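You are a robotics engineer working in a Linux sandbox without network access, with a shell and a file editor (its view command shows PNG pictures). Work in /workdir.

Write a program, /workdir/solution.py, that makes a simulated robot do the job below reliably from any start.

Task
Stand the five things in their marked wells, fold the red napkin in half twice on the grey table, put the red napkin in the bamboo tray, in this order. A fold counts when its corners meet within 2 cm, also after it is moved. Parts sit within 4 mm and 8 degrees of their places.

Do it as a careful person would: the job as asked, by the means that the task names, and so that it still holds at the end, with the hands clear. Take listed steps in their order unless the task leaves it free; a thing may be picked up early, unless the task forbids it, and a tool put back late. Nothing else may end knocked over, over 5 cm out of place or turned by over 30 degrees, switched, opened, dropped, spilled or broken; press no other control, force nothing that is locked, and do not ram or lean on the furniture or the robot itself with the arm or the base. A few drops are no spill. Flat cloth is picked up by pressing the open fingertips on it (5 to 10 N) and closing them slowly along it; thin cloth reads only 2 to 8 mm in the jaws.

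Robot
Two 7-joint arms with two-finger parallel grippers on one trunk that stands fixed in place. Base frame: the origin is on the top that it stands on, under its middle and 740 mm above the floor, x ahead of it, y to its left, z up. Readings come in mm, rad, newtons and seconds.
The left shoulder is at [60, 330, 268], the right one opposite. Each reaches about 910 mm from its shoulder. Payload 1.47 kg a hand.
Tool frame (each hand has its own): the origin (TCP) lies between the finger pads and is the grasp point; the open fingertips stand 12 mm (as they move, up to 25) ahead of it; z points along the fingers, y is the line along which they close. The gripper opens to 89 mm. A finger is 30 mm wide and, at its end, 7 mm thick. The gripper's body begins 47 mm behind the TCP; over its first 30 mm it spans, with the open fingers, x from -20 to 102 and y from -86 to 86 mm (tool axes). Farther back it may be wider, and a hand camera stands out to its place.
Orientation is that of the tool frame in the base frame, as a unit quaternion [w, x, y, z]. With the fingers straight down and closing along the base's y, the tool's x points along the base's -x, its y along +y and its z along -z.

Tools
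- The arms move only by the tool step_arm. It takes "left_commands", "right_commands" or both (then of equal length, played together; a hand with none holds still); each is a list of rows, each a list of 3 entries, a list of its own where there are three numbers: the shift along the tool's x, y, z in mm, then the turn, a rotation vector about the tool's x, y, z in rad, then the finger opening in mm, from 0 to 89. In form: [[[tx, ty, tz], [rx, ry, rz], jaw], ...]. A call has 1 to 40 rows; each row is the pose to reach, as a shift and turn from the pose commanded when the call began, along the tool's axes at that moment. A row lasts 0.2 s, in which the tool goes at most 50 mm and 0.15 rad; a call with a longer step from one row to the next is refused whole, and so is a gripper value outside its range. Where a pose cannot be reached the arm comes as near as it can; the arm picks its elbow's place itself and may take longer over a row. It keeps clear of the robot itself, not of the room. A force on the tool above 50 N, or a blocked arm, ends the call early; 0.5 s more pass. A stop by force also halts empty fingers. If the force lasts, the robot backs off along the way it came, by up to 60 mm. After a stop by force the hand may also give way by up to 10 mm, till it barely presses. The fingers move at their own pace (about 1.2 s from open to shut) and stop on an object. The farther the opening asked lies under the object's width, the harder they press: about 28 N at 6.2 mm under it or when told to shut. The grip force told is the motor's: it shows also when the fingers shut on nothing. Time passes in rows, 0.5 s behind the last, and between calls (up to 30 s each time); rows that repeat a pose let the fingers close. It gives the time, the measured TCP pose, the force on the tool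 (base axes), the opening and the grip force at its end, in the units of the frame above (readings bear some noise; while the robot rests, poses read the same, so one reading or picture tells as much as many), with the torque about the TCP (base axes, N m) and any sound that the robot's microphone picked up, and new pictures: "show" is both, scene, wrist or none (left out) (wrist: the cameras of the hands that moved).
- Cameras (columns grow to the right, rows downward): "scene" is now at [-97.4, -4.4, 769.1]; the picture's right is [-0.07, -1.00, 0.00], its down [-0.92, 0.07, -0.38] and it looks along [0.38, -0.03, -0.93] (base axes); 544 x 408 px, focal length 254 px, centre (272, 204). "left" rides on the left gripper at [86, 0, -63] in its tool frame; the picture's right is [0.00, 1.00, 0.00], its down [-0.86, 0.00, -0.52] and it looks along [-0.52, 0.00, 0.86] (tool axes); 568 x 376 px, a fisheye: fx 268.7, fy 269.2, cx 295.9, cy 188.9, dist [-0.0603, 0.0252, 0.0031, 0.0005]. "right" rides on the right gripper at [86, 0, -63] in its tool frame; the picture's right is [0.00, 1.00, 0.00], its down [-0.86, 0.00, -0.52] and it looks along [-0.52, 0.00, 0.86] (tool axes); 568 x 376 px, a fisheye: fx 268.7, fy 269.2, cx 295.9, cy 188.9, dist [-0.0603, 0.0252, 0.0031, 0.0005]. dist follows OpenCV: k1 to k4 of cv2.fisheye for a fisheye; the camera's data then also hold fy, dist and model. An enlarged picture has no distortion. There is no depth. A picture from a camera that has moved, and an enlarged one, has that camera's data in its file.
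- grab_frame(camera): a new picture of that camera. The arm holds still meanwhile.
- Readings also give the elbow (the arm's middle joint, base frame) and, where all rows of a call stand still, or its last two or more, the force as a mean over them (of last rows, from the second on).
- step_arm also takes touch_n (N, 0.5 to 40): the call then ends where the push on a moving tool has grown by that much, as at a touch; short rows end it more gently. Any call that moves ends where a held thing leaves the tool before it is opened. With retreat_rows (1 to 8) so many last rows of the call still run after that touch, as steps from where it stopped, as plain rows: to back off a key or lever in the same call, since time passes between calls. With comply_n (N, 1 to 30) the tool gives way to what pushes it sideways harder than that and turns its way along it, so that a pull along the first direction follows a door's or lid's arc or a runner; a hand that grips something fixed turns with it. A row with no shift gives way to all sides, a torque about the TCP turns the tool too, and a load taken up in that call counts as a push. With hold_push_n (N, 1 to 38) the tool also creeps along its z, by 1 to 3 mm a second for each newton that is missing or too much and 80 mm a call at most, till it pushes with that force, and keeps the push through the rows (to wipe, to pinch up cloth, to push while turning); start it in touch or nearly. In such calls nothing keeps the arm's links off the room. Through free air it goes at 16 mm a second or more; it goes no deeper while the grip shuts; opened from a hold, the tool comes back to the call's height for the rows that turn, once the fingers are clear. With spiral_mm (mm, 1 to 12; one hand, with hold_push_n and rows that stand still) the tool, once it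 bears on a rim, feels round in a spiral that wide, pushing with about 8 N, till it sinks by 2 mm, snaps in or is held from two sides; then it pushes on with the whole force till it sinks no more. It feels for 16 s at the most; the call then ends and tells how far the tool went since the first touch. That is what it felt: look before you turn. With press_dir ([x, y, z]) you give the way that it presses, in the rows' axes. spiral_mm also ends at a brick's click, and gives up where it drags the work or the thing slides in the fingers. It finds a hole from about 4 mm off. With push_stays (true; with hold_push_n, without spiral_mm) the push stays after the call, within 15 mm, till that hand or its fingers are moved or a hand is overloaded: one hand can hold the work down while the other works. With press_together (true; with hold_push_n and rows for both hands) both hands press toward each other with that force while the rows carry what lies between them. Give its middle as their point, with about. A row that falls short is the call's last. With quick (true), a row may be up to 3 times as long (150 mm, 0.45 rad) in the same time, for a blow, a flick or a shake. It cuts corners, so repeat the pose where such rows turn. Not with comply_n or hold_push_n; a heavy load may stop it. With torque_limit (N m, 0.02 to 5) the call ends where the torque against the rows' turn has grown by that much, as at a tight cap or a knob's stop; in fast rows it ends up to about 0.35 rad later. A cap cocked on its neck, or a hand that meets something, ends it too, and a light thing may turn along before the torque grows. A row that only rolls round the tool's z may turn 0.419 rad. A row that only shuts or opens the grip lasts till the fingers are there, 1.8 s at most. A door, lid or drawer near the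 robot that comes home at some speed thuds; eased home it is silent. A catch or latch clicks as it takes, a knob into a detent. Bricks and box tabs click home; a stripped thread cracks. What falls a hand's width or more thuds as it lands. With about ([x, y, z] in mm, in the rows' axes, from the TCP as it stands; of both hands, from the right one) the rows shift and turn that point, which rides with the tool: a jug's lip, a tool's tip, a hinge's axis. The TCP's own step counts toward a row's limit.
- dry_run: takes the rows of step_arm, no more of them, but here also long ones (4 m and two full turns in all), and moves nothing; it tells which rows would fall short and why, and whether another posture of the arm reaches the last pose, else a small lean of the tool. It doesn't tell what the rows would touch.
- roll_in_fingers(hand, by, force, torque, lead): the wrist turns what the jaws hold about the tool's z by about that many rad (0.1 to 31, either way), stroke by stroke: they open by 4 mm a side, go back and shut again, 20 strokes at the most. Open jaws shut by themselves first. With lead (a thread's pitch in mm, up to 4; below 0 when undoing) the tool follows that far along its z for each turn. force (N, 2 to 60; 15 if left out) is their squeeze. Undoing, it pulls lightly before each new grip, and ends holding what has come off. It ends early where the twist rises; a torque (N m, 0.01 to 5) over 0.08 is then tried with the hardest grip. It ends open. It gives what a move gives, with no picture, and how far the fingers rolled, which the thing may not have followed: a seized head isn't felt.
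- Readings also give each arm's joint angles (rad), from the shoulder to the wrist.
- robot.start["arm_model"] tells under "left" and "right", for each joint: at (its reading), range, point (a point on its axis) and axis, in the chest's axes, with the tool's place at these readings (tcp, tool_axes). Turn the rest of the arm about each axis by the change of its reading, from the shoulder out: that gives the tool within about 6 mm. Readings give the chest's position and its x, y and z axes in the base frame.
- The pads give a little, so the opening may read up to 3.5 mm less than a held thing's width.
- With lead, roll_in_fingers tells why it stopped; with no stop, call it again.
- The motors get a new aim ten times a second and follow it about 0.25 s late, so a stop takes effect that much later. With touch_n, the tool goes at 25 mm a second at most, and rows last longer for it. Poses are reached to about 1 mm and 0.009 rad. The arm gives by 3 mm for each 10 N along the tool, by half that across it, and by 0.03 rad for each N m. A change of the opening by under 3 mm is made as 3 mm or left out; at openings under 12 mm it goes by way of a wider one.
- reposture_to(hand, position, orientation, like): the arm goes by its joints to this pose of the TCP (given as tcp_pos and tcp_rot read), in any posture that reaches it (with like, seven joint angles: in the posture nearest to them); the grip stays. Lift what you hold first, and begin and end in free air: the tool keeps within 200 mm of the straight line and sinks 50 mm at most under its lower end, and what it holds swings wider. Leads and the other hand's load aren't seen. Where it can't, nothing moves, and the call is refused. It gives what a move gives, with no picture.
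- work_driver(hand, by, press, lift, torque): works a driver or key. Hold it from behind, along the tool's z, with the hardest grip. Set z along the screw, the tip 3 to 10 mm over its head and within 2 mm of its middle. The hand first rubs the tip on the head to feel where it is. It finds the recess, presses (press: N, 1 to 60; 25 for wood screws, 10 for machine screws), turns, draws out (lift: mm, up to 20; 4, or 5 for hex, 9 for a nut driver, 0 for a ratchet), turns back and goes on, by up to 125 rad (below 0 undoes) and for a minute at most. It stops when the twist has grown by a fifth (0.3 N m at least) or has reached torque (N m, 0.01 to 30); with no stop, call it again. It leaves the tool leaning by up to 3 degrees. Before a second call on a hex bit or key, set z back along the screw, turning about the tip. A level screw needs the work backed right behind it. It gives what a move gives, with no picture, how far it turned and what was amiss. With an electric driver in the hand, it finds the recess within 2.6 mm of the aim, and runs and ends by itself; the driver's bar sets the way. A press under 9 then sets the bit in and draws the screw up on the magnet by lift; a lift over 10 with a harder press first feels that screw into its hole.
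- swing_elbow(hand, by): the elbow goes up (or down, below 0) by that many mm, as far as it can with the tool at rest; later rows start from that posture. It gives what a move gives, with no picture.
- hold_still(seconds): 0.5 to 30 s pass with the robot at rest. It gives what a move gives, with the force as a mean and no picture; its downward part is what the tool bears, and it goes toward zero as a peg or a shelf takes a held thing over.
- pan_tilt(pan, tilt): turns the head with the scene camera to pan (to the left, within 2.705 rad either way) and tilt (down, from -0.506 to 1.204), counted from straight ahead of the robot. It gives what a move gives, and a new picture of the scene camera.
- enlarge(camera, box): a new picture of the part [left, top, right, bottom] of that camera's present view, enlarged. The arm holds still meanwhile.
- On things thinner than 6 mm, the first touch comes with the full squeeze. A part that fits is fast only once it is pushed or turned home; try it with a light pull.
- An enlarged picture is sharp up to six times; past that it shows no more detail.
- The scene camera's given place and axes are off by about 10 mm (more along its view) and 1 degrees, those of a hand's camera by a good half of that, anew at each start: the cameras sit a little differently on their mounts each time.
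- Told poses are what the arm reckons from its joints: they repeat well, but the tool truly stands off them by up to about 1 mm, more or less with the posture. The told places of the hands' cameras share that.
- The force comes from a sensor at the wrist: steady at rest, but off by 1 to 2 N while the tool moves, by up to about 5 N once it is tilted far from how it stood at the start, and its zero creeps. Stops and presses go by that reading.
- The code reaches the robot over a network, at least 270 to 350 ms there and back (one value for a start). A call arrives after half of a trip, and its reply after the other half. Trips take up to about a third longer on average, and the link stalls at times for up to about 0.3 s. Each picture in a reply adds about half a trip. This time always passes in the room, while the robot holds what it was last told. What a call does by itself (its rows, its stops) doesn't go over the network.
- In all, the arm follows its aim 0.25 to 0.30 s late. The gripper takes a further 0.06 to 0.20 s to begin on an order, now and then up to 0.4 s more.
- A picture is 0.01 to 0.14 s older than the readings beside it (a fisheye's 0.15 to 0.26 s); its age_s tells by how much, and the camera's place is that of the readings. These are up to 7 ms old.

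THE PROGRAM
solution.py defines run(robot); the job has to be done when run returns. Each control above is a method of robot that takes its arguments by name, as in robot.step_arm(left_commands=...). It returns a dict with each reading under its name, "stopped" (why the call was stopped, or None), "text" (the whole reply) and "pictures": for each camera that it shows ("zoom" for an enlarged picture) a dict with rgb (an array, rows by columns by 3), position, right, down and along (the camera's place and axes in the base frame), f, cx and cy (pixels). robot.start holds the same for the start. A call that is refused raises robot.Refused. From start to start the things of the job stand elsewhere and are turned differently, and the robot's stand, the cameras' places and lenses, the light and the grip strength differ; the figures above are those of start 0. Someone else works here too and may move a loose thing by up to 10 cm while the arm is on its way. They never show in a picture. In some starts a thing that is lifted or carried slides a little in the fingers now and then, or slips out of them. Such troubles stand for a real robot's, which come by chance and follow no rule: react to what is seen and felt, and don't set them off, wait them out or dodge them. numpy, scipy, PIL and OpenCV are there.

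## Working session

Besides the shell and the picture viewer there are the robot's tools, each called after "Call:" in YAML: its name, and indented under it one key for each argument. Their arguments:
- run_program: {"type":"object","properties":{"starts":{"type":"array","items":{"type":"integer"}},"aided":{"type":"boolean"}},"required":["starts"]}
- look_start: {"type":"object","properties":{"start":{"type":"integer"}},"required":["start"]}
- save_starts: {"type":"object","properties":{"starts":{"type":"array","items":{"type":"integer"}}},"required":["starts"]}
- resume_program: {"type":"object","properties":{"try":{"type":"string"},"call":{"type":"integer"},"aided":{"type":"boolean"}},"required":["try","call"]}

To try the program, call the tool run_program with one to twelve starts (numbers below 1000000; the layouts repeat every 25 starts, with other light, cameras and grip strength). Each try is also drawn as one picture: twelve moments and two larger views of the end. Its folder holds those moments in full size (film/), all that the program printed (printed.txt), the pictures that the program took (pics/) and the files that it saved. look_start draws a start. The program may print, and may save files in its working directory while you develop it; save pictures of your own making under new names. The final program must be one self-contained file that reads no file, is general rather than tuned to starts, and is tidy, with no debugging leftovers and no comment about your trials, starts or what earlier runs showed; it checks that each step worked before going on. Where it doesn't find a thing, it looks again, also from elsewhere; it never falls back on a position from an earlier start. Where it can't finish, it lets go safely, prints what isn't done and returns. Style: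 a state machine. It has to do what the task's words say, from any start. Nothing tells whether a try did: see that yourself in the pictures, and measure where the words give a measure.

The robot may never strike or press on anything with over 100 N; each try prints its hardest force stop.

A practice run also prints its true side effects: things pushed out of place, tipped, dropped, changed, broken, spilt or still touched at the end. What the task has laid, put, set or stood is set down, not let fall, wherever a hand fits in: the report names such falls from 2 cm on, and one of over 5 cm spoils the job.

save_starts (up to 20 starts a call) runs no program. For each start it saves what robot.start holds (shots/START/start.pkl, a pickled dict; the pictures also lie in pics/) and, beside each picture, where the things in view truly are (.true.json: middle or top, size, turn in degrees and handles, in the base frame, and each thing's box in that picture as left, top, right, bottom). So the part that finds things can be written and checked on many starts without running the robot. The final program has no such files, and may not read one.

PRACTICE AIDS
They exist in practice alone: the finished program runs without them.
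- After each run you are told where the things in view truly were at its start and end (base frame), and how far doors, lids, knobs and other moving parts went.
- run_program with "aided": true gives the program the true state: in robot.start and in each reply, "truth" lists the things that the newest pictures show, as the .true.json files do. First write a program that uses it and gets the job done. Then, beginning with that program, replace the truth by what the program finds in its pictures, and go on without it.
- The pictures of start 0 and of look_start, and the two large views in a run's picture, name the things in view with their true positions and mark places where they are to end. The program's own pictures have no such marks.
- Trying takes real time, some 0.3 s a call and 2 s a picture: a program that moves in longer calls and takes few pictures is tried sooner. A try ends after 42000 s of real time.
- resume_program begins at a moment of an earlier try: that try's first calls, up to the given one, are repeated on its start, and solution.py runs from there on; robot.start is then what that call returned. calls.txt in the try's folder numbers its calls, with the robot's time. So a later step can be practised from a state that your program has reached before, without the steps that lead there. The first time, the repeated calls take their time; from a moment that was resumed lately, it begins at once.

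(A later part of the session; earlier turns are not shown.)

```bash
cd /workdir && cat src/c_things.py src/d_cloth.py
```

```text
# ---------------------------------------------------------------- the five things

@dataclass(frozen=True)
class Kind:
    """A thing's shape, its look and where it is gripped."""
    name: str
    label: str      # of its well
    radius: float   # where it is gripped
    height: float
    top: float      # radius of its top
    shade: tuple    # its side against the table: log brightness, log red/green, log blue/green
    grip: float     # height of the TCP on it
    reach: float    # how far the TCP stands short of its axis

    @property
    def opening(self):
        return 2 * self.radius + 20


KINDS = (Kind("toothpick case", "PICKS", 12, 72, 12.3, (-0.75, -0.18, 0.16), 66, 13),
         Kind("water cup", "WATER", 28.5, 72, 29.2, (-0.5, 0.0, 0.0), 74, 11),
         Kind("oil cruet", "OIL", 17, 76, 12.4, (-0.75, -0.13, -0.38), 54, 13),
         Kind("pepper shaker", "PEPPER", 15, 63, 14.2, (-1.05, 0.0, 0.0), 58, 14),
         Kind("salt shaker", "SALT", 15, 63, 14.2, (-0.1, 0.04, -0.07), 58, 14))
GRIP_PITCH = 0.8
PLACING_HEADING = 2.07  # from the tray's x axis; leaves the fingers room among the wells
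CARRY_HEIGHT = 95.0     # of a carried thing's foot
LEAST_SCORE = 0.15


def shades_of(view):
    """Log brightness, log red/green and log blue/green of each pixel, against the table's grey."""
    red, green, blue = np.moveaxis(np.log(blurred(view.rgb, 0.7) + 5), -1, 0)
    shades = np.stack([(red + green + blue) / 3, red - green, blue - green], -1)
    table = Plan((120, -420), (480, 80), 8.0)
    seen = table.draw(view, view.open_part(), 0) > 0.99
    samples = table.draw(view, shades, 0)[seen] if seen.any() else shades.reshape(-1, 3)
    unred = samples[:, 1] < np.percentile(samples[:, 1], 10) + 0.25
    return shades - np.median(samples[unred], axis=0)


def edge_ways(image, seen):
    """The cosine and the sine of twice each cell's slope angle, fading where there is no edge."""
    along_x, along_y = np.gradient(blurred(image, 0.7), axis=(0, 1))
    xx, yy, xy = [(a * b).sum(-1) for a, b in ((along_x,) * 2, (along_y,) * 2, (along_x, along_y))]
    weight = seen / (xx + yy + 0.05 ** 2)
    return (xx - yy) * weight, 2 * xy * weight


def bell(offsets, sigma):
    return np.exp(-0.5 * (offsets / sigma) ** 2)


def mean_under(image, weights):
    return cv2.filter2D(image, -1, weights / np.abs(weights).sum())


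def ring_evidence(image, seen, radius):
    """For each cell of a plan, how fully edges run round it at that many cells."""
    offsets = Plan((-int(radius) - 3,) * 2, (int(radius) + 4,) * 2, 1.0).places
    band = bell(length(offsets) - radius, 0.7)
    twice = unit(2 * np.arctan2(offsets[..., 1], offsets[..., 0]))
    return sum(cv2.filter2D(edges, -1, band * part) for edges, part in zip(edge_ways(image, seen), twice)) / band.sum()


def standing_scores(views, kinds, plan, floor=0.0):
    """How well each kind's top edge and side shade fit at each place of the plan."""
    scores = {kind: np.full(plan.places.shape[:2], 0.3 * np.log(0.1)) for kind in kinds}
    counts = {kind: np.full(plan.places.shape[:2], 0.3) for kind in kinds}
    for view in views:
        shades, mask = shades_of(view), view.open_part()
        sides = [plan.draw(view, shades, floor + z) for z in (22, 30, 38)]
        for kind in kinds:
            top = floor + kind.height
            seen = cv2.erode(plan.draw(view, mask, top), np.ones((5, 5)))
            edge = ring_evidence(plan.draw(view, shades, top), seen, kind.top / plan.cell)
            match = np.mean([1 / (1 + (((side - kind.shade) / (0.4, 0.13, 0.15)) ** 2).sum(-1))
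                             for side in sides], axis=0)
            fit = blurred(edge * (0.2 + 0.8 * match), 0.6)
            scores[kind] += seen * np.log(np.maximum(fit, 0.02))
            counts[kind] += seen
    return {kind: np.exp(scores[kind] / counts[kind]) for kind in kinds}


def find_things(views, kinds, plan, free):
    """Places of those of the kinds that stand on the plan's free cells, no two in one spot."""
    choices = []
    for kind, score in standing_scores(views, kinds, plan).items():
        score *= free
        peaks = [(LEAST_SCORE, kind, None)]
        while len(peaks) < 4 and score.max() > LEAST_SCORE:
            place = plan.places.reshape(-1, 2)[score.argmax()]
            peaks.append((score.max(), kind, place))
            score[length(plan.places - place) < 22] = 0
        choices.append(peaks)

    def worth(choice):
        standing = [(kind, place) for _, kind, place in choice if place is not None]
        apart = all(length(p - q) > a.radius + b.radius - 4 for (a, p), (b, q) in combinations(standing, 2))
        return apart * sum(score for score, _, _ in choice)

    return {kind: place for _, kind, place in max(product(*choices), key=worth) if place is not None}


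def trace_top(view, kind, place, floor, reach, mask=None):
    """The middle of a thing's top, if its round edge shows within reach of the place."""
    shades, z = blurred(np.log(view.rgb + 10), 0.6), floor + kind.height
    mask = view.open_part() if mask is None else mask
    plan = Plan(place - reach - kind.top - 6, place + reach + kind.top + 6, 1.0)
    evidence = ring_evidence(2 * plan.draw(view, shades, z), plan.draw(view, mask, z), kind.top)
    guess = plan.places.reshape(-1, 2)[np.argmax(evidence * (length(plan.places - place) < reach))]
    middle, radius, share = trace_circle(view, 60 * shades, guess, z, kind.top, 3.0, mask=mask)
    return middle if share > 0.55 and abs(radius / kind.top - 1) < 0.17 else None


def grip_pose(kind, place, floor, heading):
    """The hand's pose that grips a thing whose foot is at that place and height."""
    return pose_of(place - kind.reach * unit(heading), floor + kind.grip, heading, GRIP_PITCH)


def clearance(pose, opening, others):
    """The least room between the hand and the other things, given as (kind, place, floor)."""
    points = hand_points(opening) @ axes_of(pose).T + pose[:3]
    room = [np.hypot(np.maximum(length(points[:, :2] - place) - kind.radius, 0),
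                     np.maximum(points[:, 2] - floor - kind.height, 0)).min()
            for kind, place, floor in others]
    return min(room, default=np.inf)


def approach_pose(grip):
    """From here the hand's camera sees the thing that it is about to grip."""
    return raised(shifted(grip, -25 * unit(grip[3])), 68)


def carry_poses(kind, grip, well, heading):
    """From the grip up, round the robot's trunk, to where the well shows beyond the thing."""
    behind = well - (2.3 * kind.top + 30) * unit(heading)
    return [raised(grip, CARRY_HEIGHT), grip_pose(kind, (max(grip[0], 310), -50), CARRY_HEIGHT, heading),
            grip_pose(kind, behind, CARRY_HEIGHT, heading)]


def ways_to_grip(arm, kind, place, others, well, placing_heading):
    """Grips by which the thing can be taken to its well, the best first, as (hold, heading)."""
    rated = []
    for slant, shy in product(np.radians(np.arange(-176, 177, 8)), (0, 4)):
        hold, heading = replace(kind, reach=kind.reach + shy), angle_of(place - arm.foot) + slant
        grip = grip_pose(hold, place, 0.0, heading)
        room = clearance(grip, kind.opening, others)
        if room > 3 and arm.foot_room(grip, kind.opening) > FOOT_ROOM:
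            rated.append((min(room, 20) - 3 * abs(slant - 1.6) - 3 * shy, hold, heading, grip))
    for _, hold, heading, grip in sorted(rated, key=lambda way: -way[0]):
        stops = [approach_pose(grip), grip, *carry_poses(hold, grip, well, placing_heading)]
        joints = arm.posture(stops[0])
        poses = [pose for a, b in zip(stops, stops[1:]) for pose in steps_between(a, b, 60, 0.3)]
        if joints is not None and arm.follow(joints, poses) is not None:
            yield hold, heading


# ---- a thing that has fallen over

FALLEN_PITCH = -0.35    # of the grip on it; a quarter turn upward from there stands it on its far end
LEAST_LYING_SCORE = 0.11
LEAST_MARKS = 0.12      # the contrast on a thing's top


def find_fallen(views, kind, plan, free, turns, floor=0.0):
    """The score, place and turn at which the long edges, ends and shade of a lying thing fit best."""
    size = 2 * int(kind.height / 4 + 8)
    offsets = Plan((-size,) * 2, (size + 1,) * 2, plan.cell).places
    scores, counts = np.full((len(turns), *plan.places.shape[:2]), 0.3 * np.log(0.05)), 0.3
    for view in views:
        shades = shades_of(view)
        flank, back = [plan.draw(view, shades, floor + share * kind.radius) for share in (1.0, 1.85)]
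        seen = cv2.erode(plan.draw(view, view.open_part(), floor + kind.radius), np.ones((5, 5)))
        edges = np.array([edge_ways(flank, seen), edge_ways(back, seen)])
        match = 1 / (1 + (((flank - kind.shade) / (0.6, 0.13, 0.15)) ** 2).sum(-1))
        for score, turn in zip(scores, turns):
            along, across = np.moveaxis(turned(offsets, -turn), -1, 0)
            on_flank, on_back = np.tensordot(edges, unit(2 * turn), (1, 0))
            within, wide = np.abs(along) < 0.45 * kind.height, np.abs(across) < 0.7 * kind.radius
            one, other = [np.maximum(mean_under(-on_flank, within * bell(across - side * kind.radius, 2.5)), 0)
                          for side in (-1.05, 1.05)]
            ends = np.maximum(mean_under(on_back, wide * bell(np.abs(along) - kind.height / 2, 2.5)), 0)
            fit = np.sqrt(one * other) * (0.3 + 2 * ends) * (0.2 + 0.8 * mean_under(match, 1.0 * within * wide))
            score += seen * np.log(np.maximum(fit, 0.02))
        counts += seen
    scores = np.exp(scores / counts) * free
    turn, row, column = np.unravel_index(scores.argmax(), scores.shape)
    return scores.max(), plan.places[row, column], turns[turn]


def end_marks(view, kind, place, floor, heading):
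    """The contrast on the end of a lying thing that points toward heading. Its foot is plain."""
    spots = Plan((-kind.radius - 12,) * 2, (kind.radius + 12.5,) * 2, 1.0).places
    face = view.sample(np.log(view.rgb + 10), at_height(
        place + kind.height / 2 * unit(heading) + spots[..., :1] * unit(heading + PI / 2),
        floor + kind.radius + spots[..., 1:]))
    rim = np.maximum(*[ring_evidence(2 * face, 1.0, radius) for radius in (kind.top, kind.radius)])
    middle = spots.reshape(-1, 2)[np.argmax(rim * (length(spots) < 8))]
    return face.mean(-1)[length(spots - middle) < 0.65 * kind.top].std()


def fallen_grip(kind, place, floor, heading, pitch=FALLEN_PITCH):
    """The hand's pose that grips a lying thing near the end that points toward heading."""
    return pose_of(place + (kind.grip - 5 - kind.height / 2 - 15 * (pitch - FALLEN_PITCH)) * unit(heading),
                   floor + max(30.0, kind.radius + 10), heading, pitch)


def stood_up(kind, place, heading):
    """The pose in which that grip has the thing standing at the place."""
    short = max(30.0 - kind.radius, 10.0)
    return pose_of(place - short * unit(heading), kind.grip - 5, heading, FALLEN_PITCH + PI / 2)


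# ---------------------------------------------------------------- the napkin

CLOTH_PLAN = Plan((20, -520), (560, 480), 1.0)
OUTLINE_STEP = 2.0
SIDE = 332.0            # of the open napkin
LAYER = 1.0             # what the jaws read for each layer of it


def redness_of(view):
    """Above zero where a pixel has the napkin's colour; yellow and brown stay below."""
    shades = shades_of(view)
    return shades[..., 1] + np.minimum(shades[..., 2], 0.1)


def evenly(loop, step):
    """A closed line, drawn anew with points about step apart."""
    loop = np.vstack([loop, loop[:1]])
    run = np.r_[0, np.cumsum(length(np.diff(loop, axis=0)))]
    stops = np.linspace(0, run[-1], int(run[-1] / step), endpoint=False)
    return np.stack([np.interp(stops, run, loop[:, k]) for k in (0, 1)], -1)


def area_of(loop):
    """The area within a closed line; below zero if it runs clockwise."""
    return cv2.contourArea(np.asarray(loop, np.float32), True)


def red_patches(view, z):
    """1 for each cell of the plan that shows the napkin's colour at that height."""
    red = CLOTH_PLAN.draw(view, redness_of(view) * view.open_part(), z)
    level = np.clip(0.45 * cv2.dilate(red, np.ones((7, 7))), 0.17, 0.6)
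    return cv2.morphologyEx((red > level).astype(np.uint8), cv2.MORPH_CLOSE, np.ones((3, 3)))


def has_moved(view, outline, height):
    """Whether the napkin, at most that high, shows well beyond the outline that it had."""
    outside = np.ones(CLOTH_PLAN.places.shape[:2], np.uint8)
    cv2.fillPoly(outside, [CLOTH_PLAN.pixel_of(outline).round().astype(np.int32)], 0)
    distance, places = cv2.distanceTransform(outside, cv2.DIST_L2, 3), CLOTH_PLAN.places
    rays = [places + (view.place[:2] - places) * z / view.place[2] for z in np.linspace(0, height, 4)]
    beyond = np.min([cv2.remap(distance, CLOTH_PLAN.pixel_of(ray).astype(np.float32), None, 1) for ray in rays], 0)
    return np.sum(red_patches(view, 0.0) & (beyond > 8) & (beyond < 60)) > 600


def napkin_outline(view, z=1.0):
    """The outline of the largest red patch at that height, anticlockwise, or None."""
    loops = cv2.findContours(red_patches(view, z), cv2.RETR_EXTERNAL, cv2.CHAIN_APPROX_NONE)[0]
    loop = max(loops, key=cv2.contourArea, default=None)
    if loop is None or cv2.contourArea(loop) < 8000:
        return None
    loop = evenly(CLOTH_PLAN.place_of(loop[:, 0]), OUTLINE_STEP)
    return loop if area_of(loop) > 0 else loop[::-1]


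def fit_line(points):
    """A point on the best line, its direction from the first point on, and the points' scatter."""
    middle = points.mean(0)
    way = np.linalg.svd(points - middle, full_matrices=False)[2][0]
    way = way * np.sign(way @ (points[-1] - points[0]))
    return middle, way, float(np.std((points - middle) @ [-way[1], way[0]]))


def crossing(one, other):
    """Where two lines meet, each given as a point and a direction."""
    along = np.linalg.lstsq(np.array([one[1], -other[1]]).T, other[0] - one[0], rcond=None)[0]
    return one[0] + along[0] * one[1]


def distances(points, loop):
    return length(points[:, None] - loop).min(1)


@dataclass
class Tip:
    """A place where the outline juts out. trust is 1 for a flat, square corner of the cloth."""
    place: np.ndarray
    edges: dict     # the ways in which the outline runs on (1) and back (-1) from it
    trust: float
    index: int      # in the outline


def bends_of(outline, span):
    """How far the outline turns to the left at each point, between chords of that many steps."""
    before, after = outline - np.roll(outline, span, 0), np.roll(outline, -span, 0) - outline
    return wrap(np.arctan2(after[:, 1], after[:, 0]) - np.arctan2(before[:, 1], before[:, 0]))


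def tips_of(outline, others):
    """The outline's tips. The outlines from other views part from it where the cloth is raised."""
    bend, tips = bends_of(outline, 10), []
    while len(tips) < 8 and bend.max() > 0.3:
        best = bend.argmax()
        near = np.roll(outline, 20 - best, 0)[:41]
        bend[np.arange(best - 20, best + 21) % len(bend)] = 0
        arrival, departure = fit_line(near[:17]), fit_line(near[-17:])
        skew = wrap(angle_of(departure[1]) - angle_of(arrival[1])) - PI / 2
        bluntness = distances(crossing(arrival, departure)[None], near)[0]
        parallax = np.mean([distances(near[10:31], other).mean() for other in others])
        doubts = np.array([skew / 0.3, bluntness / 5, max(arrival[2], departure[2]) / 1.2, parallax / 2])
        place = crossing(arrival, departure) if bluntness < 6 else near[20]
        edges = {1: angle_of(departure[1]), -1: angle_of(-arrival[1])}
        tips.append(Tip(place, edges, 1 / (1 + doubts @ doubts / 2), best))
    return tips


def stretch(outline, first, second):
    """The part of the outline from one tip on to another."""
    return np.roll(outline, -first.index, 0)[:(second.index - first.index) % len(outline)]


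def likely_edges(outline, tips):
    """Pairs of tips, in their order on the outline; those most like the ends of one edge come first:
    sure tips, a side's length apart, with no notch between them."""
    def likeness(pair):
        bends = stretch(bends_of(outline, 6), *pair)
        misfit, notches = len(bends) * OUTLINE_STEP - SIDE, np.maximum(-bends[10:-10], 0).sum() / 6
        return (np.sqrt(pair[0].trust * pair[1].trust) * (0.05 + 1 / (1 + (misfit / 30) ** 2))
                / (1 + (notches / 0.6) ** 2))

    pairs = [pair for pair in permutations(tips, 2) if 170 < length(pair[0].place - pair[1].place) < SIDE + 15]
    return sorted(pairs, key=likeness, reverse=True)


def smooth_sides(outline, tips):
    """Pairs of tips between which a whole side of the napkin lies straight, with the next sides
    running off square. Each comes with how far the outline strays from that."""
    sides = []
    for first, second in permutations(tips, 2):
        run = second.place - first.place
        if abs(length(run) - SIDE) < 16 and len(stretch(outline, first, second)) * OUTLINE_STEP < 1.2 * SIDE:
            inward = turned(run, PI / 2) / 4
            bends = (first.place + inward, first.place, second.place, second.place + inward)
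            stray = distances(np.vstack([np.linspace(a, b, 12) for a, b in zip(bends, bends[1:])]), outline).max()
            sides.append((stray + abs(length(run) - SIDE) / 2, first, second))
    return [side for side in sides if side[0] < 24]


def square_of(outline):
    """The four corners, anticlockwise, of the four-sided figure that best fits the outline,
    and how far the outline strays from it."""
    box = cv2.boxPoints(cv2.minAreaRect(outline.astype(np.float32))).astype(float)
    corners = box if area_of(box) > 0 else box[::-1]
    for _ in range(2):
        ends = [length(outline - corner).argmin() for corner in corners]
        sides = [np.roll(outline, -a, 0)[:(b - a) % len(outline)] for a, b in zip(ends, np.roll(ends, -1))]
        if min(len(side) for side in sides) < 25:
            return corners, np.inf
        lines = [fit_line(side[3:-3]) for side in sides]
        corners = np.array([crossing(lines[i - 1], lines[i]) for i in range(4)])
    frame = evenly(corners, OUTLINE_STEP)
    return corners, max(distances(outline, frame).max(), distances(frame, outline).max())


def lies_open(outline, slack=0.0):
    """Whether the outline is the whole napkin's, with no corner turned in."""
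    corners, stray = square_of(outline)
    sides = length(corners - np.roll(corners, 1, 0))
    return max(stray - 1.5, distances(corners, outline).max(), np.abs(sides - SIDE).max() - 1.5) < 9.5 + slack


def middle_lines(outline, tips):
    """The ends of the lines that halve the napkin, measured off from sides that lie smooth; the surest first."""
    half, found = int(SIDE / 2 / OUTLINE_STEP), []
    for _, first, second in smooth_sides(outline, tips):
        sides = (np.roll(outline[::-1], first.index, 0)[:half + 15], np.roll(outline, -second.index, 0)[:half + 15])
        lines = [fit_line(points[3:-3]) for points in (stretch(outline, first, second), *sides)]
        flaws = np.array([(length(second.place - first.place) - SIDE) / 12,
                          *[line[2] / 3 for line in lines], *[lines[0][1] @ line[1] / 0.12 for line in lines[1:]],
                          *[0.25 / tip.trust for tip in (first, second)]])
        ends = [side[np.abs(length(side - tip.place) - SIDE / 2).argmin()]
                for side, tip in zip(sides, (first, second))]
        if np.abs(flaws).max() < 1:
            found.append((flaws @ flaws, np.array(ends)))
    return [ends for _, ends in sorted(found, key=lambda entry: entry[0])]


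def folded_corners(outline, folds, front):
    """The outline's corners if it has the shape that so many folds give, or None.

    The first two are the right and the left end of the short side that lies farthest ahead.
    A front side that droops over the table's edge is put where it would lie if it were level.
    """
    corners, stray = square_of(outline)
    sides = length(corners - np.roll(corners, -1, 0))
    corners = np.roll(corners, -max(range(4), key=lambda i: (corners[i] + corners[i - 3])[0] * (sides[i] < 250)), 0)
    runs, drooping = corners[:2] - corners[:1:-1], corners[:2, 0] > front - 5
    lacks = SIDE / folds + 1 - length(runs)
    widths = length(corners[::2] - corners[1::2]) - SIDE / 2 - 2
    if stray > 12 + 6 * drooping.any() or np.abs(widths).max() > 14 or np.any(np.abs(lacks) > 14 + 40 * drooping):
        return None
    corners[:2] += runs * (np.maximum(lacks, 0) / length(runs))[:, None]
    return corners


def edges_at(outline, corner):
    """The x and the y at which the outline's two edges run close by a corner."""
    near, far = np.abs(outline - corner).T, np.abs(outline - corner).T[::-1]
    parts = [line[mask] for line, mask in zip(outline.T, (near < 22) & (far > near + 6) & (far < 45))]
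    if min(len(part) for part in parts) < 4:
        raise Trouble("the napkin's corner is not where it was seen")
    return np.array([np.median(part) for part in parts])
```

```bash
cd /workdir && cat src/e_hands.py
```

```text
# ---------------------------------------------------------------- handling cloth

PINCH_OPENING = 44.0
PINCH_FORCE = 6.0
CORNER_INSET = 34.0     # of a pinch, along the edge that it closes along
NEAREST = 138.0         # that the two hands come to each other
STRIP_X = 308.0         # the middle of the strip along y on which the napkin is laid
ASIDE = pose_of((400, -480), 300, PI)  # where the right hand waits
SETTLED = "held thing"  # is in the reason for a stop also when cloth only settles in the fingers
SHOULDERS = {"left": (60, 330, 268), "right": (60, -330, 268)}

# A stage is a dict with a pose for each hand that takes part in a move.


def goals_of(*stages):
    return {hand: [stage[hand] for stage in stages] for hand in stages[0]}


def middle_of(stage):
    return np.mean([pose[:2] for pose in stage.values()], axis=0)


def span_of(stage):
    """From the right hand to the left one; zero if only one takes part."""
    poses = list(stage.values())
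    return poses[0][:2] - poses[-1][:2]


def lifted(stage, by):
    return {hand: raised(pose, by) for hand, pose in stage.items()}


def widened(stage, apart):
    """The stage with the hands that far apart."""
    middle, scale = middle_of(stage), apart / max(length(span_of(stage)), 1.0)
    return {hand: shifted(pose, (pose[:2] - middle) * (scale - 1)) for hand, pose in stage.items()}


def stage_of(rig, hands):
    return {hand: rig.pose(hand) for hand in hands}


def tip_pose(xy, z, heading, swing=(0.0, 0.0), opening=0.0):
    """The pose that has the fingertips' middle at a place. swing is the way they lean, and how far."""
    pose = pose_of(xy, z, heading, *turned(swing, -heading))
    pose[:3] -= finger_length(opening) * axes_of(pose)[:, 2]
    return pose


def eased_pose(hand, xy, z, heading, swing=(0.0, 0.0), reach=615):
    """The same for shut fingers; near to or far from its shoulder the hand leans to ease the reach."""
    wrist = np.r_[xy - 270 * np.sin(swing), z + 270 * np.cos(length(swing))] - SHOULDERS[hand]
    excess = max(0.0, length(wrist) - reach) + min(0.0, length(wrist[:2]) - min(222 + z / 2, 310))
    return tip_pose(xy, z, heading, swing + excess / 250 * unit(angle_of(wrist)))


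def level_pose(hand, xy, z, heading):
    """The same, but the hand only pitches, so that both fingertips can bear on the table."""
    swings = np.outer(sorted(np.linspace(-0.52, 0.52, 53), key=abs), unit(heading))
    swing = swings[np.minimum(length(xy - 270 * np.sin(swings) - SHOULDERS[hand][:2]), 232).argmax()]
    return tip_pose(xy, z + 15 * length(swing), heading, swing)


def over_cloth(xy, heading):
    return tip_pose(xy, 10.0, heading)


def below(stage):
    """The hands upright over the cloth, with their fingertips where the stage has them."""
    return {hand: over_cloth((pose[:3] + FINGERTIP * axes_of(pose)[:, 2])[:2], pose[3])
            for hand, pose in stage.items()}


def aloft(stage, z, swing=(0.0, 0.0)):
    return {hand: eased_pose(hand, pose[:2], z, pose[3], swing) for hand, pose in stage.items()}


def bearing(stage, z=10.0):
    return {hand: level_pose(hand, pose[:2], z, pose[3]) for hand, pose in stage.items()}


def holds_cloth(rig, hand):
    return rig.jaw[hand] == 0 and 0.5 < rig.gap(hand) < 16


def carry_cloth(rig, stages, stride):
    """Takes held cloth through the stages; one on the way that an arm cannot quite reach is passed by."""
    for _ in range(len(stages) + 1):
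        stopped = rig.play(rig.lines(goals_of(*stages), stride))
        if stopped and SETTLED not in stopped or not all(holds_cloth(rig, hand) for hand in stages[0]):
            raise Trouble(stopped or "a hand does not hold the napkin")
        misses = [max(length(rig.measured(hand)[0] - pose[:3]) for hand, pose in stage.items()) for stage in stages]
        if misses[-1] < (3 if stopped else 20):
            return
        stages = stages[np.argmin(misses) + 1:] or stages[-1:]
    raise Trouble("a hand fell short with the napkin")


def lift_off(rig, hands, aside=(0, 0)):
    poses = {hand: shifted(rig.pose(hand), aside) for hand in hands}
    stages = [lifted(poses, 12), aloft(below(poses), 75), aloft(below(poses), 150)]
    if rig.play(rig.lines(goals_of(*stages), 35)):
        rig.move(goals_of(*stages[1:]), 35)


def take_up_position(rig, stages, opening):
    """Brings the hands to the first stage. Returns whether the robot can go on through the others."""
    try:
        rig.park_left()
        rig.travel("right", stages[0].get("right", ASIDE), opening)
        if "left" in stages[0]:
            rig.travel("left", stages[0]["left"], opening)
    except Trouble:
        return False
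    return rig.reaches(goals_of(*stages))


# ---- pinching it up from the table

@dataclass
class Course:
    """How hanging cloth is laid out: the hands go from start along way, sinking, and it trails them."""
    start: np.ndarray
    way: float
    profile: tuple      # how far along, and how high, the fingertips are at each stage
    heading: float      # of the hands, or the opposite of it
    lean: float = 0.0   # of the fingers toward the trailing cloth, at the end
    drift: float = 0.0  # of the start along x, for each mm that the hands are apart


def along_the_table(end, way, drop, heading, **others):
    """For cloth that hangs drop below the fingertips. Its lower edge is dragged, so as not to curl under."""
    profile = ((0, drop + 25), (20, drop), (70, drop - 28), (drop + 25, 34), (drop + 45, 15))
    return Course(end - (drop + 45) * unit(way), way, profile, heading, **others)


def over_the_edge(front, y):
    """Toward the robot from beyond the table, whose edge strokes out what is turned under."""
    profile = ((0, SIDE), (0, 140), (55, 125), (150, 60), (SIDE + 12, 28), (SIDE + 37, 15))
    return Course(np.array([front + 45, y]), PI, profile, 0.0)


@dataclass
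class Handling:
    """A plan for pinching the cloth, lifting it and laying it out anew."""
    pinches: dict
    course: Course
    apart: float = 0.0  # the hands, when they have pinched
    widest: float = 0.0  # and at the most, when they have pulled the cloth taut

    def swung(self, share, apart):
        """The hands on their way from the pinches (share 0) round to the course's start (share 1)."""
        course, stage, turn = self.course, widened(self.pinches, apart), 0.0
        middle, start = middle_of(stage), course.start + (course.drift * apart, 0)
        if len(stage) == 2:
            turn = (course.way + PI / 4) % PI - PI / 4 - wrap(angle_of(span_of(stage)) - PI / 2)
        return {hand: over_cloth(middle + share * (start - middle) + turned(pose[:2] - middle, share * turn),
                                 pose[3] + share * (turn + wrap(2 * (course.heading - pose[3] - turn)) / 2))
                for hand, pose in stage.items()}

    def lifting(self):
        return [aloft(self.swung(share, self.apart - 4), 20 + rise * (self.course.profile[0][1] - 20))
                for share, rise in ((0, 0.2), (0, 0.5), (0.08, 0.8), (0.3, 1), (0.65, 1), (1, 1))]

    def laying(self, apart):
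        course, hanging = self.course, self.swung(1, apart)
        way, run = unit(course.way), course.profile[-1][0]
        return [aloft({hand: shifted(pose, ahead * way) for hand, pose in hanging.items()},
                      z, -course.lean * ahead / run * way) for ahead, z in course.profile]

    def stages(self):
        return [aloft(self.pinches, 150), bearing(self.pinches), bearing(widened(self.pinches, self.apart)),
                *self.lifting(), *self.laying(self.widest)]

    def turned_hands(self):
        """The same plan for each way round that the hands can be."""
        for turns in product((0, PI), repeat=len(self.pinches)):
            yield replace(self, pinches={hand: pose + [0, 0, 0, turn, 0, 0]
                                         for (hand, pose), turn in zip(self.pinches.items(), turns)})


def roomiest(rig, plans, obstacles):
    """Those ways to carry out the plans that the arms can follow, the roomiest first."""
    plans = [way for plan in plans for way in plan.turned_hands()]
    rooms = [rig.room_along(goals_of(*plan.stages()), obstacles) for plan in plans]
    return [plans[i] for i in np.argsort(rooms)[::-1] if rooms[i] > 9]


def edge_pinch(place, along, side):
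    """A pinch that closes along an edge, which has the cloth to its left (side 1) or right (-1)."""
    inward = along + side * PI / 2
    return over_cloth(place + 14 * unit(inward), inward)


def corner_pinch(tip, side):
    """A pinch at a tip, on the edge that leaves it (side 1) or comes to it (-1)."""
    return edge_pinch(tip.place + CORNER_INSET * unit(tip.edges[side]), tip.edges[side], side)


def spreadings(one, other, widest, front, limit):
    """Plans for laying the cloth out, same face up and short of y = limit, by two pinches in their
    order on the outline: over the table's edge, and either way along the table."""
    drop, apart = SIDE - 30, max(length(one[:2] - other[:2]) - PINCH_OPENING, NEAREST)
    courses = [over_the_edge(front, limit - SIDE / 2),
               *[along_the_table(np.array([front - 74, y]), way, drop, PI / 2, drift=-0.5)
                 for y, way in ((limit - drop - 43, -PI / 2), (limit - 25, PI / 2))]]
    return [Handling(dict(zip(HANDS, order)), course, apart, max(widest, apart))
            for order, course in zip(((one, other), (one, other), (other, one)), courses)]


def side_spreadings(first, second, front, limit):
    """By the two corners of a side that lies smooth."""
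    one, other = corner_pinch(first, 1), corner_pinch(second, -1)
    return spreadings(one, other, length(one[:2] - other[:2]) - PINCH_OPENING + 25, front, limit)


def rough_spreadings(outline, first, second, inset, front, limit):
    """By the edge between two tips. Only the surer corner is pinched itself, for a tip that is a fold
    would keep its crease; the other hand stays inset from its tip."""
    edge, steps = stretch(outline, first, second), int(inset / OUTLINE_STEP)
    pinches, run = [], len(edge) * OUTLINE_STEP - PINCH_OPENING
    for tip, other, side in ((first, second, 1), (second, first, -1)):
        if tip.trust > other.trust:
            pinches.append(corner_pinch(tip, side))
            run -= CORNER_INSET
        else:
            place, way, _ = fit_line(edge[::side][steps - 10:steps + 11])
            pinches.append(edge_pinch(place, angle_of(way), side))
            run -= inset
    roomy = length(pinches[0][:2] - pinches[1][:2]) > NEAREST and run > NEAREST
    return spreadings(*pinches, min(run + 50, SIDE - 80), front, limit)[1:] if roomy else []


def draggings(pinch, limit):
    """By one hand; a corner comes to lie at the trailing end."""
    course = along_the_table(np.array([STRIP_X, limit - 25]), PI / 2, SIDE + 40, PI / 2)
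    return [Handling({hand: pinch}, course) for hand in HANDS]


def halvings(ends, y):
    """Plans for lifting the cloth by the line between two places on its edges, so that it hangs
    doubled, and for laying it down with the fold at y."""
    along = angle_of(ends[1] - ends[0])
    poses = [over_cloth(end + side * 16 * unit(along), along) for end, side in zip(ends, (1, -1))]
    apart = length(poses[0][:2] - poses[1][:2])
    course = along_the_table(np.array([STRIP_X, y + PINCH_OPENING / 2]), -PI / 2, (SIDE - PINCH_OPENING) / 2,
                             0.0, lean=0.5)
    return [Handling(dict(zip(HANDS, order)), course, apart, apart - 4) for order in (poses, poses[::-1])]


def work_on_cloth(rig, start, end, openings, force):
    """Goes from one stage to the other, and from one opening to the other, with the fingertips pressed down.

    Returns why it stopped, or None.
    """
    farthest = max(length((end[hand] - start[hand])[:4] * (1, 1, 0, 60)) for hand in start)
    shares = np.r_[np.zeros(8), np.linspace(0, 1, int(max(np.ptp(openings) / 4, farthest / 6)) + 2)[1:], 1]
    jaws = openings[0] + shares * (openings[1] - openings[0])
    stages = [{hand: raised(pose + share * (end[hand] - pose), finger_length(jaw) - finger_length(jaws[0]))
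               for hand, pose in start.items()} for share, jaw in zip(shares, jaws)]
    return rig.play(goals_of(*stages), dict.fromkeys(start, jaws), hold_push_n=force)


def take_hold(rig, plan):
    """Shuts the fingertips along the cloth, which raises a ridge; a hand that gets none tries again."""
    pinches, drawn = bearing(plan.pinches), bearing(widened(plan.pinches, plan.apart))
    for opening in PINCH_OPENING + np.array([0, 6, 14]):
        rig.move(goals_of(lifted(pinches, 25), pinches), 35, opening)
        if work_on_cloth(rig, pinches, drawn, (opening, 0), PINCH_FORCE):
            rig.set_jaws(pinches, 0)
        rig.play(goals_of(lifted(stage_of(rig, pinches), 14)))
        pinches = {hand: pose for hand, pose in pinches.items() if not 1.35 < rig.gap(hand) < 16}
        if not pinches:
            return
        rig.set_jaws(pinches, opening)
    raise Trouble("the napkin does not come up in the fingers")


def smooth_out(rig, hands):
    """Undoes the pinches. The hands come down inward, so that the loose ends trail outward; then the
    fingers open pressed on the cloth, and the outer ones draw the ridges out."""
    stage, opening = below(stage_of(rig, hands)), PINCH_OPENING + 12
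    apart = length(span_of(stage))
    start = bearing(widened(stage, apart - 14), 4)
    rig.play(rig.lines(goals_of(bearing(stage, 14), start), 6))
    work_on_cloth(rig, start, bearing(widened(stage, apart + opening + 3), 4), (0, opening), 4)


# ---- taking it by its faces where it juts over the table's front edge

OVERHANG = 26.0
EDGE_OPENING = 84.0
SCOOP_LEAN = 0.68
SCOOP_HEIGHT = 11.0
OUTWARD = {"left": PI / 2, "right": -PI / 2}    # headings that keep the cameras apart


def side_places(side, inward=0.0):
    """For each hand, a place by one end of a side of the folded cloth, which runs from right to left."""
    along = angle_of(side[1] - side[0])
    return {hand: side.mean(0) + out * unit(along) + inward * unit(along + PI / 2)
            for hand, out in zip(HANDS, (66.5, -66.5))}


def leaning_stage(places, z, lean, opening=0.0):
    """The hands side by side, leaning toward -x, each with its lower fingertip at its place
    and its upper one clear of the table."""
    stage = {}
    for hand, place in places.items():
        inward = np.array([-np.sign(lean), 0.0, 0.0]) * opening / 2
        pose = eased_pose(hand, place + inward[:2], z, OUTWARD[hand], np.array([-lean, 0.0]), 640)
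        _, across, ahead = axes_of(pose).T
        upward = across * np.sign(across[2]) * opening / 2
        pose[:3] += (FINGERTIP - finger_length(opening)) * ahead + upward - inward
        stage[hand] = raised(pose, max(0.0, SCOOP_HEIGHT - z - 2 * upward[2]))
    return stage


def moved(places, x, y=0.0):
    return {hand: place + (x, y) for hand, place in places.items()}


def between(places, others, share):
    return {hand: place + share * (others[hand] - place) for hand, place in places.items()}


def pressing_stage(side, inward):
    """The hands over the cloth, that far inward of the two ends of a side, where they can slide it."""
    turn = angle_of(side[1] - side[0]) - PI / 2
    return {hand: raised(over_cloth(place, OUTWARD[hand] + turn), 6)
            for hand, place in side_places(side, inward).items()}


def scooping(places):
    """Stages that bring a finger of each hand down past the jutting cloth, in under it, and up to the
    places; the last three brush the cloth outward and upward, so that it comes to lie along the pads."""
    sweep = ((-3, -41), (6, -20), (8, 6), (0, SCOOP_HEIGHT))
    return ([leaning_stage(moved(places, 40), z, 0.35, EDGE_OPENING) for z in (130, -17)]
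            + [leaning_stage(moved(places, out), z, SCOOP_LEAN, EDGE_OPENING) for out, z in sweep])


def scoop_up(rig, places):
    """Lifts the jutting cloth on one finger of each hand, and shuts the other on it."""
    stages, jaws = scooping(places), np.r_[np.linspace(EDGE_OPENING, 0, 13)[1:], 0, 0]
    rig.move(goals_of(*stages[1:3]), 22)
    rig.move(goals_of(*stages[3:]), 8)
    stages = [leaning_stage(places, SCOOP_HEIGHT, SCOOP_LEAN, jaw) for jaw in jaws]
    if rig.play(goals_of(*stages), dict.fromkeys(places, jaws)):
        rig.move(goals_of(stages[-1]), 5)


def turning_over(start, end):
    """Stages that carry the held end in an arc over the rest of the cloth; the third is the highest."""
    return [leaning_stage(between(start, end, share), z, lean) for share, z, lean in (
        (0.07, 48, 0.4), (0.22, 95, 0.3), (0.45, 120, 0.15), (0.7, 104, 0), (0.9, 58, -0.15), (1, 16, -0.2))]


def stowing(start, end):
    """Stages that lift the folded cloth clear, take it over the tray and draw it out on its floor."""
    hang = SIDE / 2 - OVERHANG
    over = moved(end, -hang - 20)
    return [leaning_stage(places, z, 0.4) for places, z in (
        (moved(start, -12), 50), (moved(start, -45), 125), (moved(start, -85), hang + 50),
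        (between(moved(start, -85), over, 0.5), hang + 55), (over, hang + 45), (moved(over, 3), hang + 12),
        (moved(over, 50), hang - 22), (moved(end, -30), 50), (end, TRAY_FLOOR + 15))]


def let_go(rig, places, z, lean):
    """Draws the lower finger out from under the cloth's end, which settles, and lifts the hands."""
    shares, back = np.linspace(0, 1, 7)[1:], 30 * np.sign(lean)
    stages = [leaning_stage(moved(places, share * back), z, lean, 28 * share) for share in shares]
    rig.play(goals_of(*stages), dict.fromkeys(places, 28 * shares))
    rig.move(goals_of(leaning_stage(moved(places, 1.15 * back), z + 20, lean, 28),
                      leaning_stage(moved(places, back), 75, lean, 28),
                      leaning_stage(moved(places, 40 if lean < 0 else 0), HOVER, 0.2, 28)), 25)
```

```bash
cd /workdir && sed -n 1,300p src/f_job.py
```

```text
# ---------------------------------------------------------------- the job

# Poses of the right hand from which its camera looks.
LOOKOUTS = (pose_of((323, -200), 315, PI, 0.3), pose_of((452, -80), 322, PI, 0.41),
            pose_of((323, 100), 315, PI, 0.3))
OVERVIEWS = (pose_of((510, -330), 250, 2.85, 0.92), pose_of((440, -540), 260, 2.05, 0.92),
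             pose_of((450, -100), 260, -2.1, 0.92))
WELL_VIEWS = (((-50, -20), 130, -0.3, 0.0), ((-90, -60), 140, 1.7, 0.6), ((-10, -40), 170, 2.97, 0.54))

WELL_ORDER = (3, 4, 2, 1, 0)    # in which the fingers have room beside the filled wells
SEATED = 8.0                    # a thing that stops no higher than this over its seat is in its well
MOST_TROUBLES = 14
MOST_HANDLINGS = 8
MOST_SPREADS = 18
MOST_SCOOPS = 3


class Job:
    """The state machine: each state is a method that returns the next one."""

    def __init__(self, robot):
        self.rig = Rig(robot)
        self.troubles = 0
        self.handlings = 0              # of fallen things
        self.tray = None                # x, y, turn
        self.wells = {}                 # label: number of its well
        self.waiting = list(KINDS)      # the things that are not in their wells yet
        self.places = {}                # kind: where it stands on the table
        self.in_doubt = False           # whether a thing may have fallen
        self.fallen = None              # kind, place, turn
        self.cloth = None               # places that the napkin covers meanwhile
        self.held = None                # the thing in the right hand
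        self.grip = None                # the pose in which it was gripped
        self.upright = None             # its axis, in the tool frame
        self.front = None               # the x of the table's front edge
        self.areas = []                 # that the napkin covered before each spreading
        self.last_hold = np.zeros(2)    # where the hands last let go of the napkin
        self.repeats = 0                # how often in a row they have held that side
        self.folds = 0
        self.turned = False             # whether the twice folded napkin has its loose corners in front
        self.slides = 0
        self.scoops = 0                 # that were let go again
        self.outline = None
        self.tips = []
        self.corners = None             # of the folded napkin
        self.stowed = False

    def run(self):
        state = self.locate_tray
        while state:
            try:
                state = state()
            except (Trouble, self.rig.robot.Refused) as trouble:
                print("Trouble:", trouble)
                self.troubles += 1
                state = self.recover if self.troubles <= MOST_TROUBLES + 2 else None
        self.report()

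    def report(self):
        undone = [f"the {kind.name} is not in its well" for kind in self.waiting]
        undone += ["the napkin is not folded twice"] * (self.folds < 2)
        undone += ["the napkin is not in the tray"] * (not self.stowed)
        print("Not done: " + "; ".join(undone) + "." if undone else "The job is done.")

    # ---- after trouble

    def recover(self):
        """Sets down what the hands hold, lifts them clear, and starts over from looking."""
        rig = self.rig
        if self.held and self.still_held():
            self.put_back()
        self.held, self.in_doubt = None, True
        if any(holds_cloth(rig, hand) for hand in HANDS):
            self.lay_down()
        for hand in HANDS:
            if rig.gap(hand) < 80:
                rig.set_jaws([hand], min(89.0, max(30.0, rig.gap(hand) + 14)))
        rig.play(rig.lines({hand: [hovering(rig.pose(hand))] for hand in HANDS}, 25))
        return self.locate_tray if self.troubles < MOST_TROUBLES else None

    def still_held(self):
        return abs(self.rig.gap("right") - 2 * self.held.radius + 1) < 4.5

    def put_back(self):
        """Stands the held thing where it was taken from or, if there is no way there, where the hand is."""
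        rig, pose = self.rig, self.rig.pose("right")
        way = carry_poses(self.held, self.grip, self.well_of(self.held), pose[3])
        by_the_middle = [way[1]] if pose[1] > way[1][1] else []
        try:
            rig.move({"right": [raised(pose, max(0.0, way[0][2] - pose[2]))]}, 30)
            for stop in (*by_the_middle, way[0]):
                rig.travel("right", raised(stop, 40))
            rig.move({"right": [raised(self.grip, 30)]}, 30)
        except Trouble as trouble:
            print("Trouble:", trouble)
        pose = rig.pose("right")
        rig.feel({"right": [raised(pose, self.grip[2] - 8 - pose[2])]}, 3, 3)

    def lay_down(self):
        """Lowers cloth that still hangs in the fingers onto the free part of the table."""
        rig = self.rig
        stage = stage_of(rig, [hand for hand in HANDS if holds_cloth(rig, hand)])
        for hand in set(HANDS) - set(stage):
            rig.play(rig.lines({hand: [raised(rig.pose(hand), 60)]}))
            rig.park_left() if hand == "left" else rig.travel(hand, ASIDE)
        shift = (STRIP_X, self.free_limit() - 170) - middle_of(stage)
        high = {hand: eased_pose(hand, pose[:2], max(pose[2], 330), pose[3]) for hand, pose in stage.items()}
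        over, low = [{hand: eased_pose(hand, pose[:2] + shift + (0, on), z, pose[3]) for hand, pose in stage.items()}
                     for on, z in ((-60, 330), (90, 80))]
        rig.play(rig.lines(goals_of(high, over, low), 35))
        rig.feel(goals_of(lifted(stage_of(rig, stage), -62)), 5, 5)

    # ---- the tray

    def sight_tray(self):
        """Finds the tray roughly; a closer measure of it is kept unless it has moved."""
        self.rig.park_left()
        for pose in (*LOOKOUTS[::-1], *OVERVIEWS):
            self.rig.travel("right", pose, 89)
            tray = find_tray(self.rig.look("right"))
            if tray is not None:
                if self.tray is None or length((tray - self.tray) * (1, 1, 150)) > 14:
                    self.tray = tray
                return
        raise Trouble("the tray does not show")

    def locate_tray(self):
        self.sight_tray()
        return self.measure_wells if self.waiting else self.feel_table_edge

    def measure_wells(self):
        """Sees the empty wells from three sides, which also tells how the hand's camera sits."""
        rig, sightings, fix = self.rig, [], self.rig.fix["right"]
        empty = [self.wells[kind.label] for kind in self.waiting] if self.wells else list(range(5))
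        for offset, z, heading, pitch in WELL_VIEWS:
            pose = pose_of(on_tray(self.tray, offset), z, heading + self.tray[2], pitch)
            rig.travel("right", hovering(pose) if len(empty) < 5 else pose, 89)
            wells, reach = on_tray(self.tray, WELLS), 14 if sightings or self.wells else 35
            around = corners_of(wells.min(0) - reach - 25, wells.max(0) + reach + 25)
            view = rig.look("right", at_height(around, WELL_TOP))
            found = find_wells(view, self.tray, empty, reach)
            if len(found) >= (1 if self.wells else 3):
                sightings.append((view, list(found), view.project(at_height(list(found.values()), WELL_TOP))))
                self.tray, rig.fix["right"], miss = calibrate(sightings, self.tray, fix, bool(self.wells))
                if miss > 3:
                    rig.fix["right"] = fix
                    raise Trouble("the wells do not lie in their row")
        if len(sightings) < (1 if self.wells else 3):
            raise Trouble("the wells do not show")
        self.wells = self.wells or read_labels(view, self.tray)
        self.waiting.sort(key=lambda kind: WELL_ORDER.index(self.wells[kind.label]))
        return self.survey_things

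    def well_of(self, kind):
        return on_tray(self.tray, WELLS[self.wells[kind.label]])

    # ---- the five things

    def survey_things(self):
        """Finds the things that are still to be placed. In doubt it looks farther, and for fallen ones too."""
        views, plan = [], Plan((40, -560), (540, self.tray[1] + 125 if self.in_doubt else 60), 2.0)
        free = np.all([length(plan.places - post) > radius for post, radius in (
            ((0, 0), 120), (self.rig.arms["left"].foot, 145), (self.rig.arms["right"].foot, 75),
            *[(self.well_of(kind), 38) for kind in KINDS if kind not in self.waiting])], axis=0)
        for pose in OVERVIEWS + LOOKOUTS * self.in_doubt:
            self.rig.travel("right", pose, 89)
            views.append(self.rig.look("right"))
        self.places = find_things(views, self.waiting, plan, free)
        missing = [kind for kind in self.waiting if kind not in self.places]
        if not self.in_doubt:
            self.in_doubt = bool(missing)
            return self.survey_things if missing else self.pick
        lying = {kind: find_fallen(views, kind, plan, free, np.radians(np.arange(0, 180, 12)))
                 for kind in missing or self.waiting[:1]}
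        kind = max(lying, key=lambda kind: lying[kind][0])
        if lying[kind][0] > LEAST_LYING_SCORE + 0.07 * (not missing):
            self.places.pop(kind, None)
            self.fallen, self.cloth = (kind, *lying[kind][1:]), CLOTH_PLAN.places[red_patches(views[-2], 10.0) > 0]
            return self.stand_up
        if not self.places:
            raise Trouble(f"the {kind.name} does not show")
        return self.pick

    def floor_at(self, place):
        if beyond_tray(self.tray, place) > 0:
            return 0.0
        return TRAY_FLOOR if turned(place - self.tray[:2], -self.tray[2])[0] > TRAY_OPEN[0, 0] else WELL_TOP

    def obstacles(self):
        """The things that stand on the table or in their wells, as (kind, place, floor)."""
        return ([(kind, place, 0.0) for kind, place in self.places.items()]
                + [(kind, self.well_of(kind), TRAY_FLOOR) for kind in KINDS if kind not in self.waiting])

    def has_room(self, kind, pose):
        """Whether the right hand can come down to the pose, open for the kind."""
        arm = self.rig.arms["right"]
        return (clearance(pose, kind.opening, self.obstacles()) > 4 and arm.foot_room(pose, kind.opening) > FOOT_ROOM
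                and all(arm.posture(stop) is not None for stop in (pose, hovering(pose))))

    def free_spots(self, kind):
        """Places on the bare table, each with a heading for the hand, the roomiest first."""
        rated = []
        for spot in Plan((280, -380), (441, -219), 40.0).places.reshape(-1, 2):
            room = min([length(self.cloth - spot).min(initial=200) - 30]
                       + [length(place - spot) - other.radius - 40 for other, place, _ in self.obstacles()])
            for heading in np.arange(12) * PI / 6:
                hand = clearance(stood_up(kind, spot, heading), 89, self.obstacles())
                rated.append((min(room, hand, 45) - 0.05 * length(spot - (360, -300)), spot, heading))
        return [(spot, heading) for _, spot, heading in sorted(rated, key=lambda entry: -entry[0])]

    def grip_for_fallen(self):
        """Looks at the fallen thing's ends. Returns a grip, and whether that is the one to stand it up by."""
        rig, (kind, place, turn) = self.rig, self.fallen
        floor, ways = self.floor_at(place), []
        for pitch, heading in product((FALLEN_PITCH, 0.1, 0.5), (turn, turn + PI)):
            grip = fallen_grip(kind, place, floor, heading, pitch)
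            if not self.has_room(kind, grip) or ways and pitch != FALLEN_PITCH:
                continue
            rig.travel("right", hovering(grip), kind.opening)
            rig.move({"right": [raised(grip, 85)]})
            view = rig.look("right")
            rig.move({"right": [hovering(grip)]})
            plan = Plan(place - 70, place + 71, 2.0)
            near = np.all(np.abs(turned(plan.places - place, -heading)) < (22, 12), axis=-1)
            score, *closer = find_fallen([view], kind, plan, near, heading + np.radians(np.arange(-20, 21, 5)), floor)
            seen, heading = closer if score > LEAST_LYING_SCORE else (place, heading)
            seen = seen - 0.7 * turned(seen - place, -heading)[0] * unit(heading)
            marks = end_marks(view, kind, seen, floor, heading) if pitch == FALLEN_PITCH else 0.0
            ways.append((marks, fallen_grip(kind, seen, floor, heading, pitch)))
        if not ways:
            raise Trouble(f"there is no way to grip the fallen {kind.name}")
        marks, grip = max(ways, key=lambda way: way[0])
        return grip, len(ways) == 2 or marks > LEAST_MARKS

    def way_to_free_spot(self, kind, grip, standing):
        """Poses that take a fallen thing to where it stands, or lies with both its ends in reach."""
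        rig = self.rig
        for spot, heading in self.free_spots(kind):
            heading = grip[3] + wrap(heading - grip[3])
            goal = stood_up(kind, spot, heading) if standing else fallen_grip(kind, spot, 0.0, heading, grip[4])
            later = [] if standing else [fallen_grip(kind, spot, 0.0, heading + turn) for turn in (0, PI)]
            way = [hovering(grip), hovering(goal), raised(goal, 16)]
            if all(self.has_room(kind, pose) for pose in (goal, *later)) and rig.can_follow("right", way):
                return way
        raise Trouble(f"there is no room for the fallen {kind.name}")

    def stand_up(self):
        """Stands the fallen thing on a free spot; if its top is out of reach, first lays it there."""
        rig, kind = self.rig, self.fallen[0]
        grip, standing = self.grip_for_fallen()
        rig.travel("right", hovering(grip), kind.opening)
        if not rig.can_follow("right", [grip]):
            rig.repose("right", rig.arms["right"].posture(hovering(grip)))
        way = self.way_to_free_spot(kind, grip, standing)
        rig.move({"right": [raised(grip, 30)]}, 25)
        rig.feel({"right": [grip]}, 4, 4)
        rig.set_jaws(["right"], 2 * kind.radius - 8)
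        self.held, self.grip = kind, rig.pose("right")
        if not self.still_held():
            raise Trouble(f"the {kind.name} is not in the fingers")
        rig.move({"right": way}, 30)
        rig.feel({"right": [raised(way[-1], -32)]}, 3, 3)
        rig.set_jaws(["right"], kind.opening)
        self.held, back = None, approach_pose(rig.pose("right"))
        rig.move({"right": [back, hovering(back)]}, 25)
        self.handlings += 1
        return self.survey_things if self.handlings < MOST_HANDLINGS else None

    def approach(self):
        """Brings the open hand near a thing that it can grip. Returns its kind, hold and heading."""
        rig, placing = self.rig, PLACING_HEADING + self.tray[2]
        for kind, place in self.places.items():
            others = [entry for entry in self.obstacles() if entry[0] is not kind]
            ways = ways_to_grip(rig.arms["right"], kind, place, others, self.well_of(kind), placing)
            for hold, heading in islice(ways, 12):
                grip = grip_pose(hold, place, self.floor_at(place), heading)
                try:
                    rig.travel("right", approach_pose(grip), kind.opening)
                except Trouble:
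                    continue
                carry = carry_poses(hold, grip, self.well_of(kind), placing)
                if rig.reaches({"right": [raised(grip, 40), grip, *carry[:2]]}):
                    return kind, hold, heading
        raise Trouble("there is no way to grip a thing")

    def pick(self):
        rig = self.rig
        kind, hold, heading = self.approach()
        floor = self.floor_at(self.places[kind])
        place = trace_top(rig.look("right"), kind, self.places[kind], floor, 10.0)
        if place is None:
            raise Trouble(f"the {kind.name} is not where it was seen")
        self.grip = grip_pose(hold, place, floor, heading)
        rig.move({"right": [raised(self.grip, 60), self.grip]}, 22)
        rig.set_jaws(["right"], 2 * kind.radius - 8)
        self.held, self.upright = hold, rig.measured("right")[1].T @ UP
        if not self.still_held():
            raise Trouble(f"the {kind.name} is not in the fingers")
```

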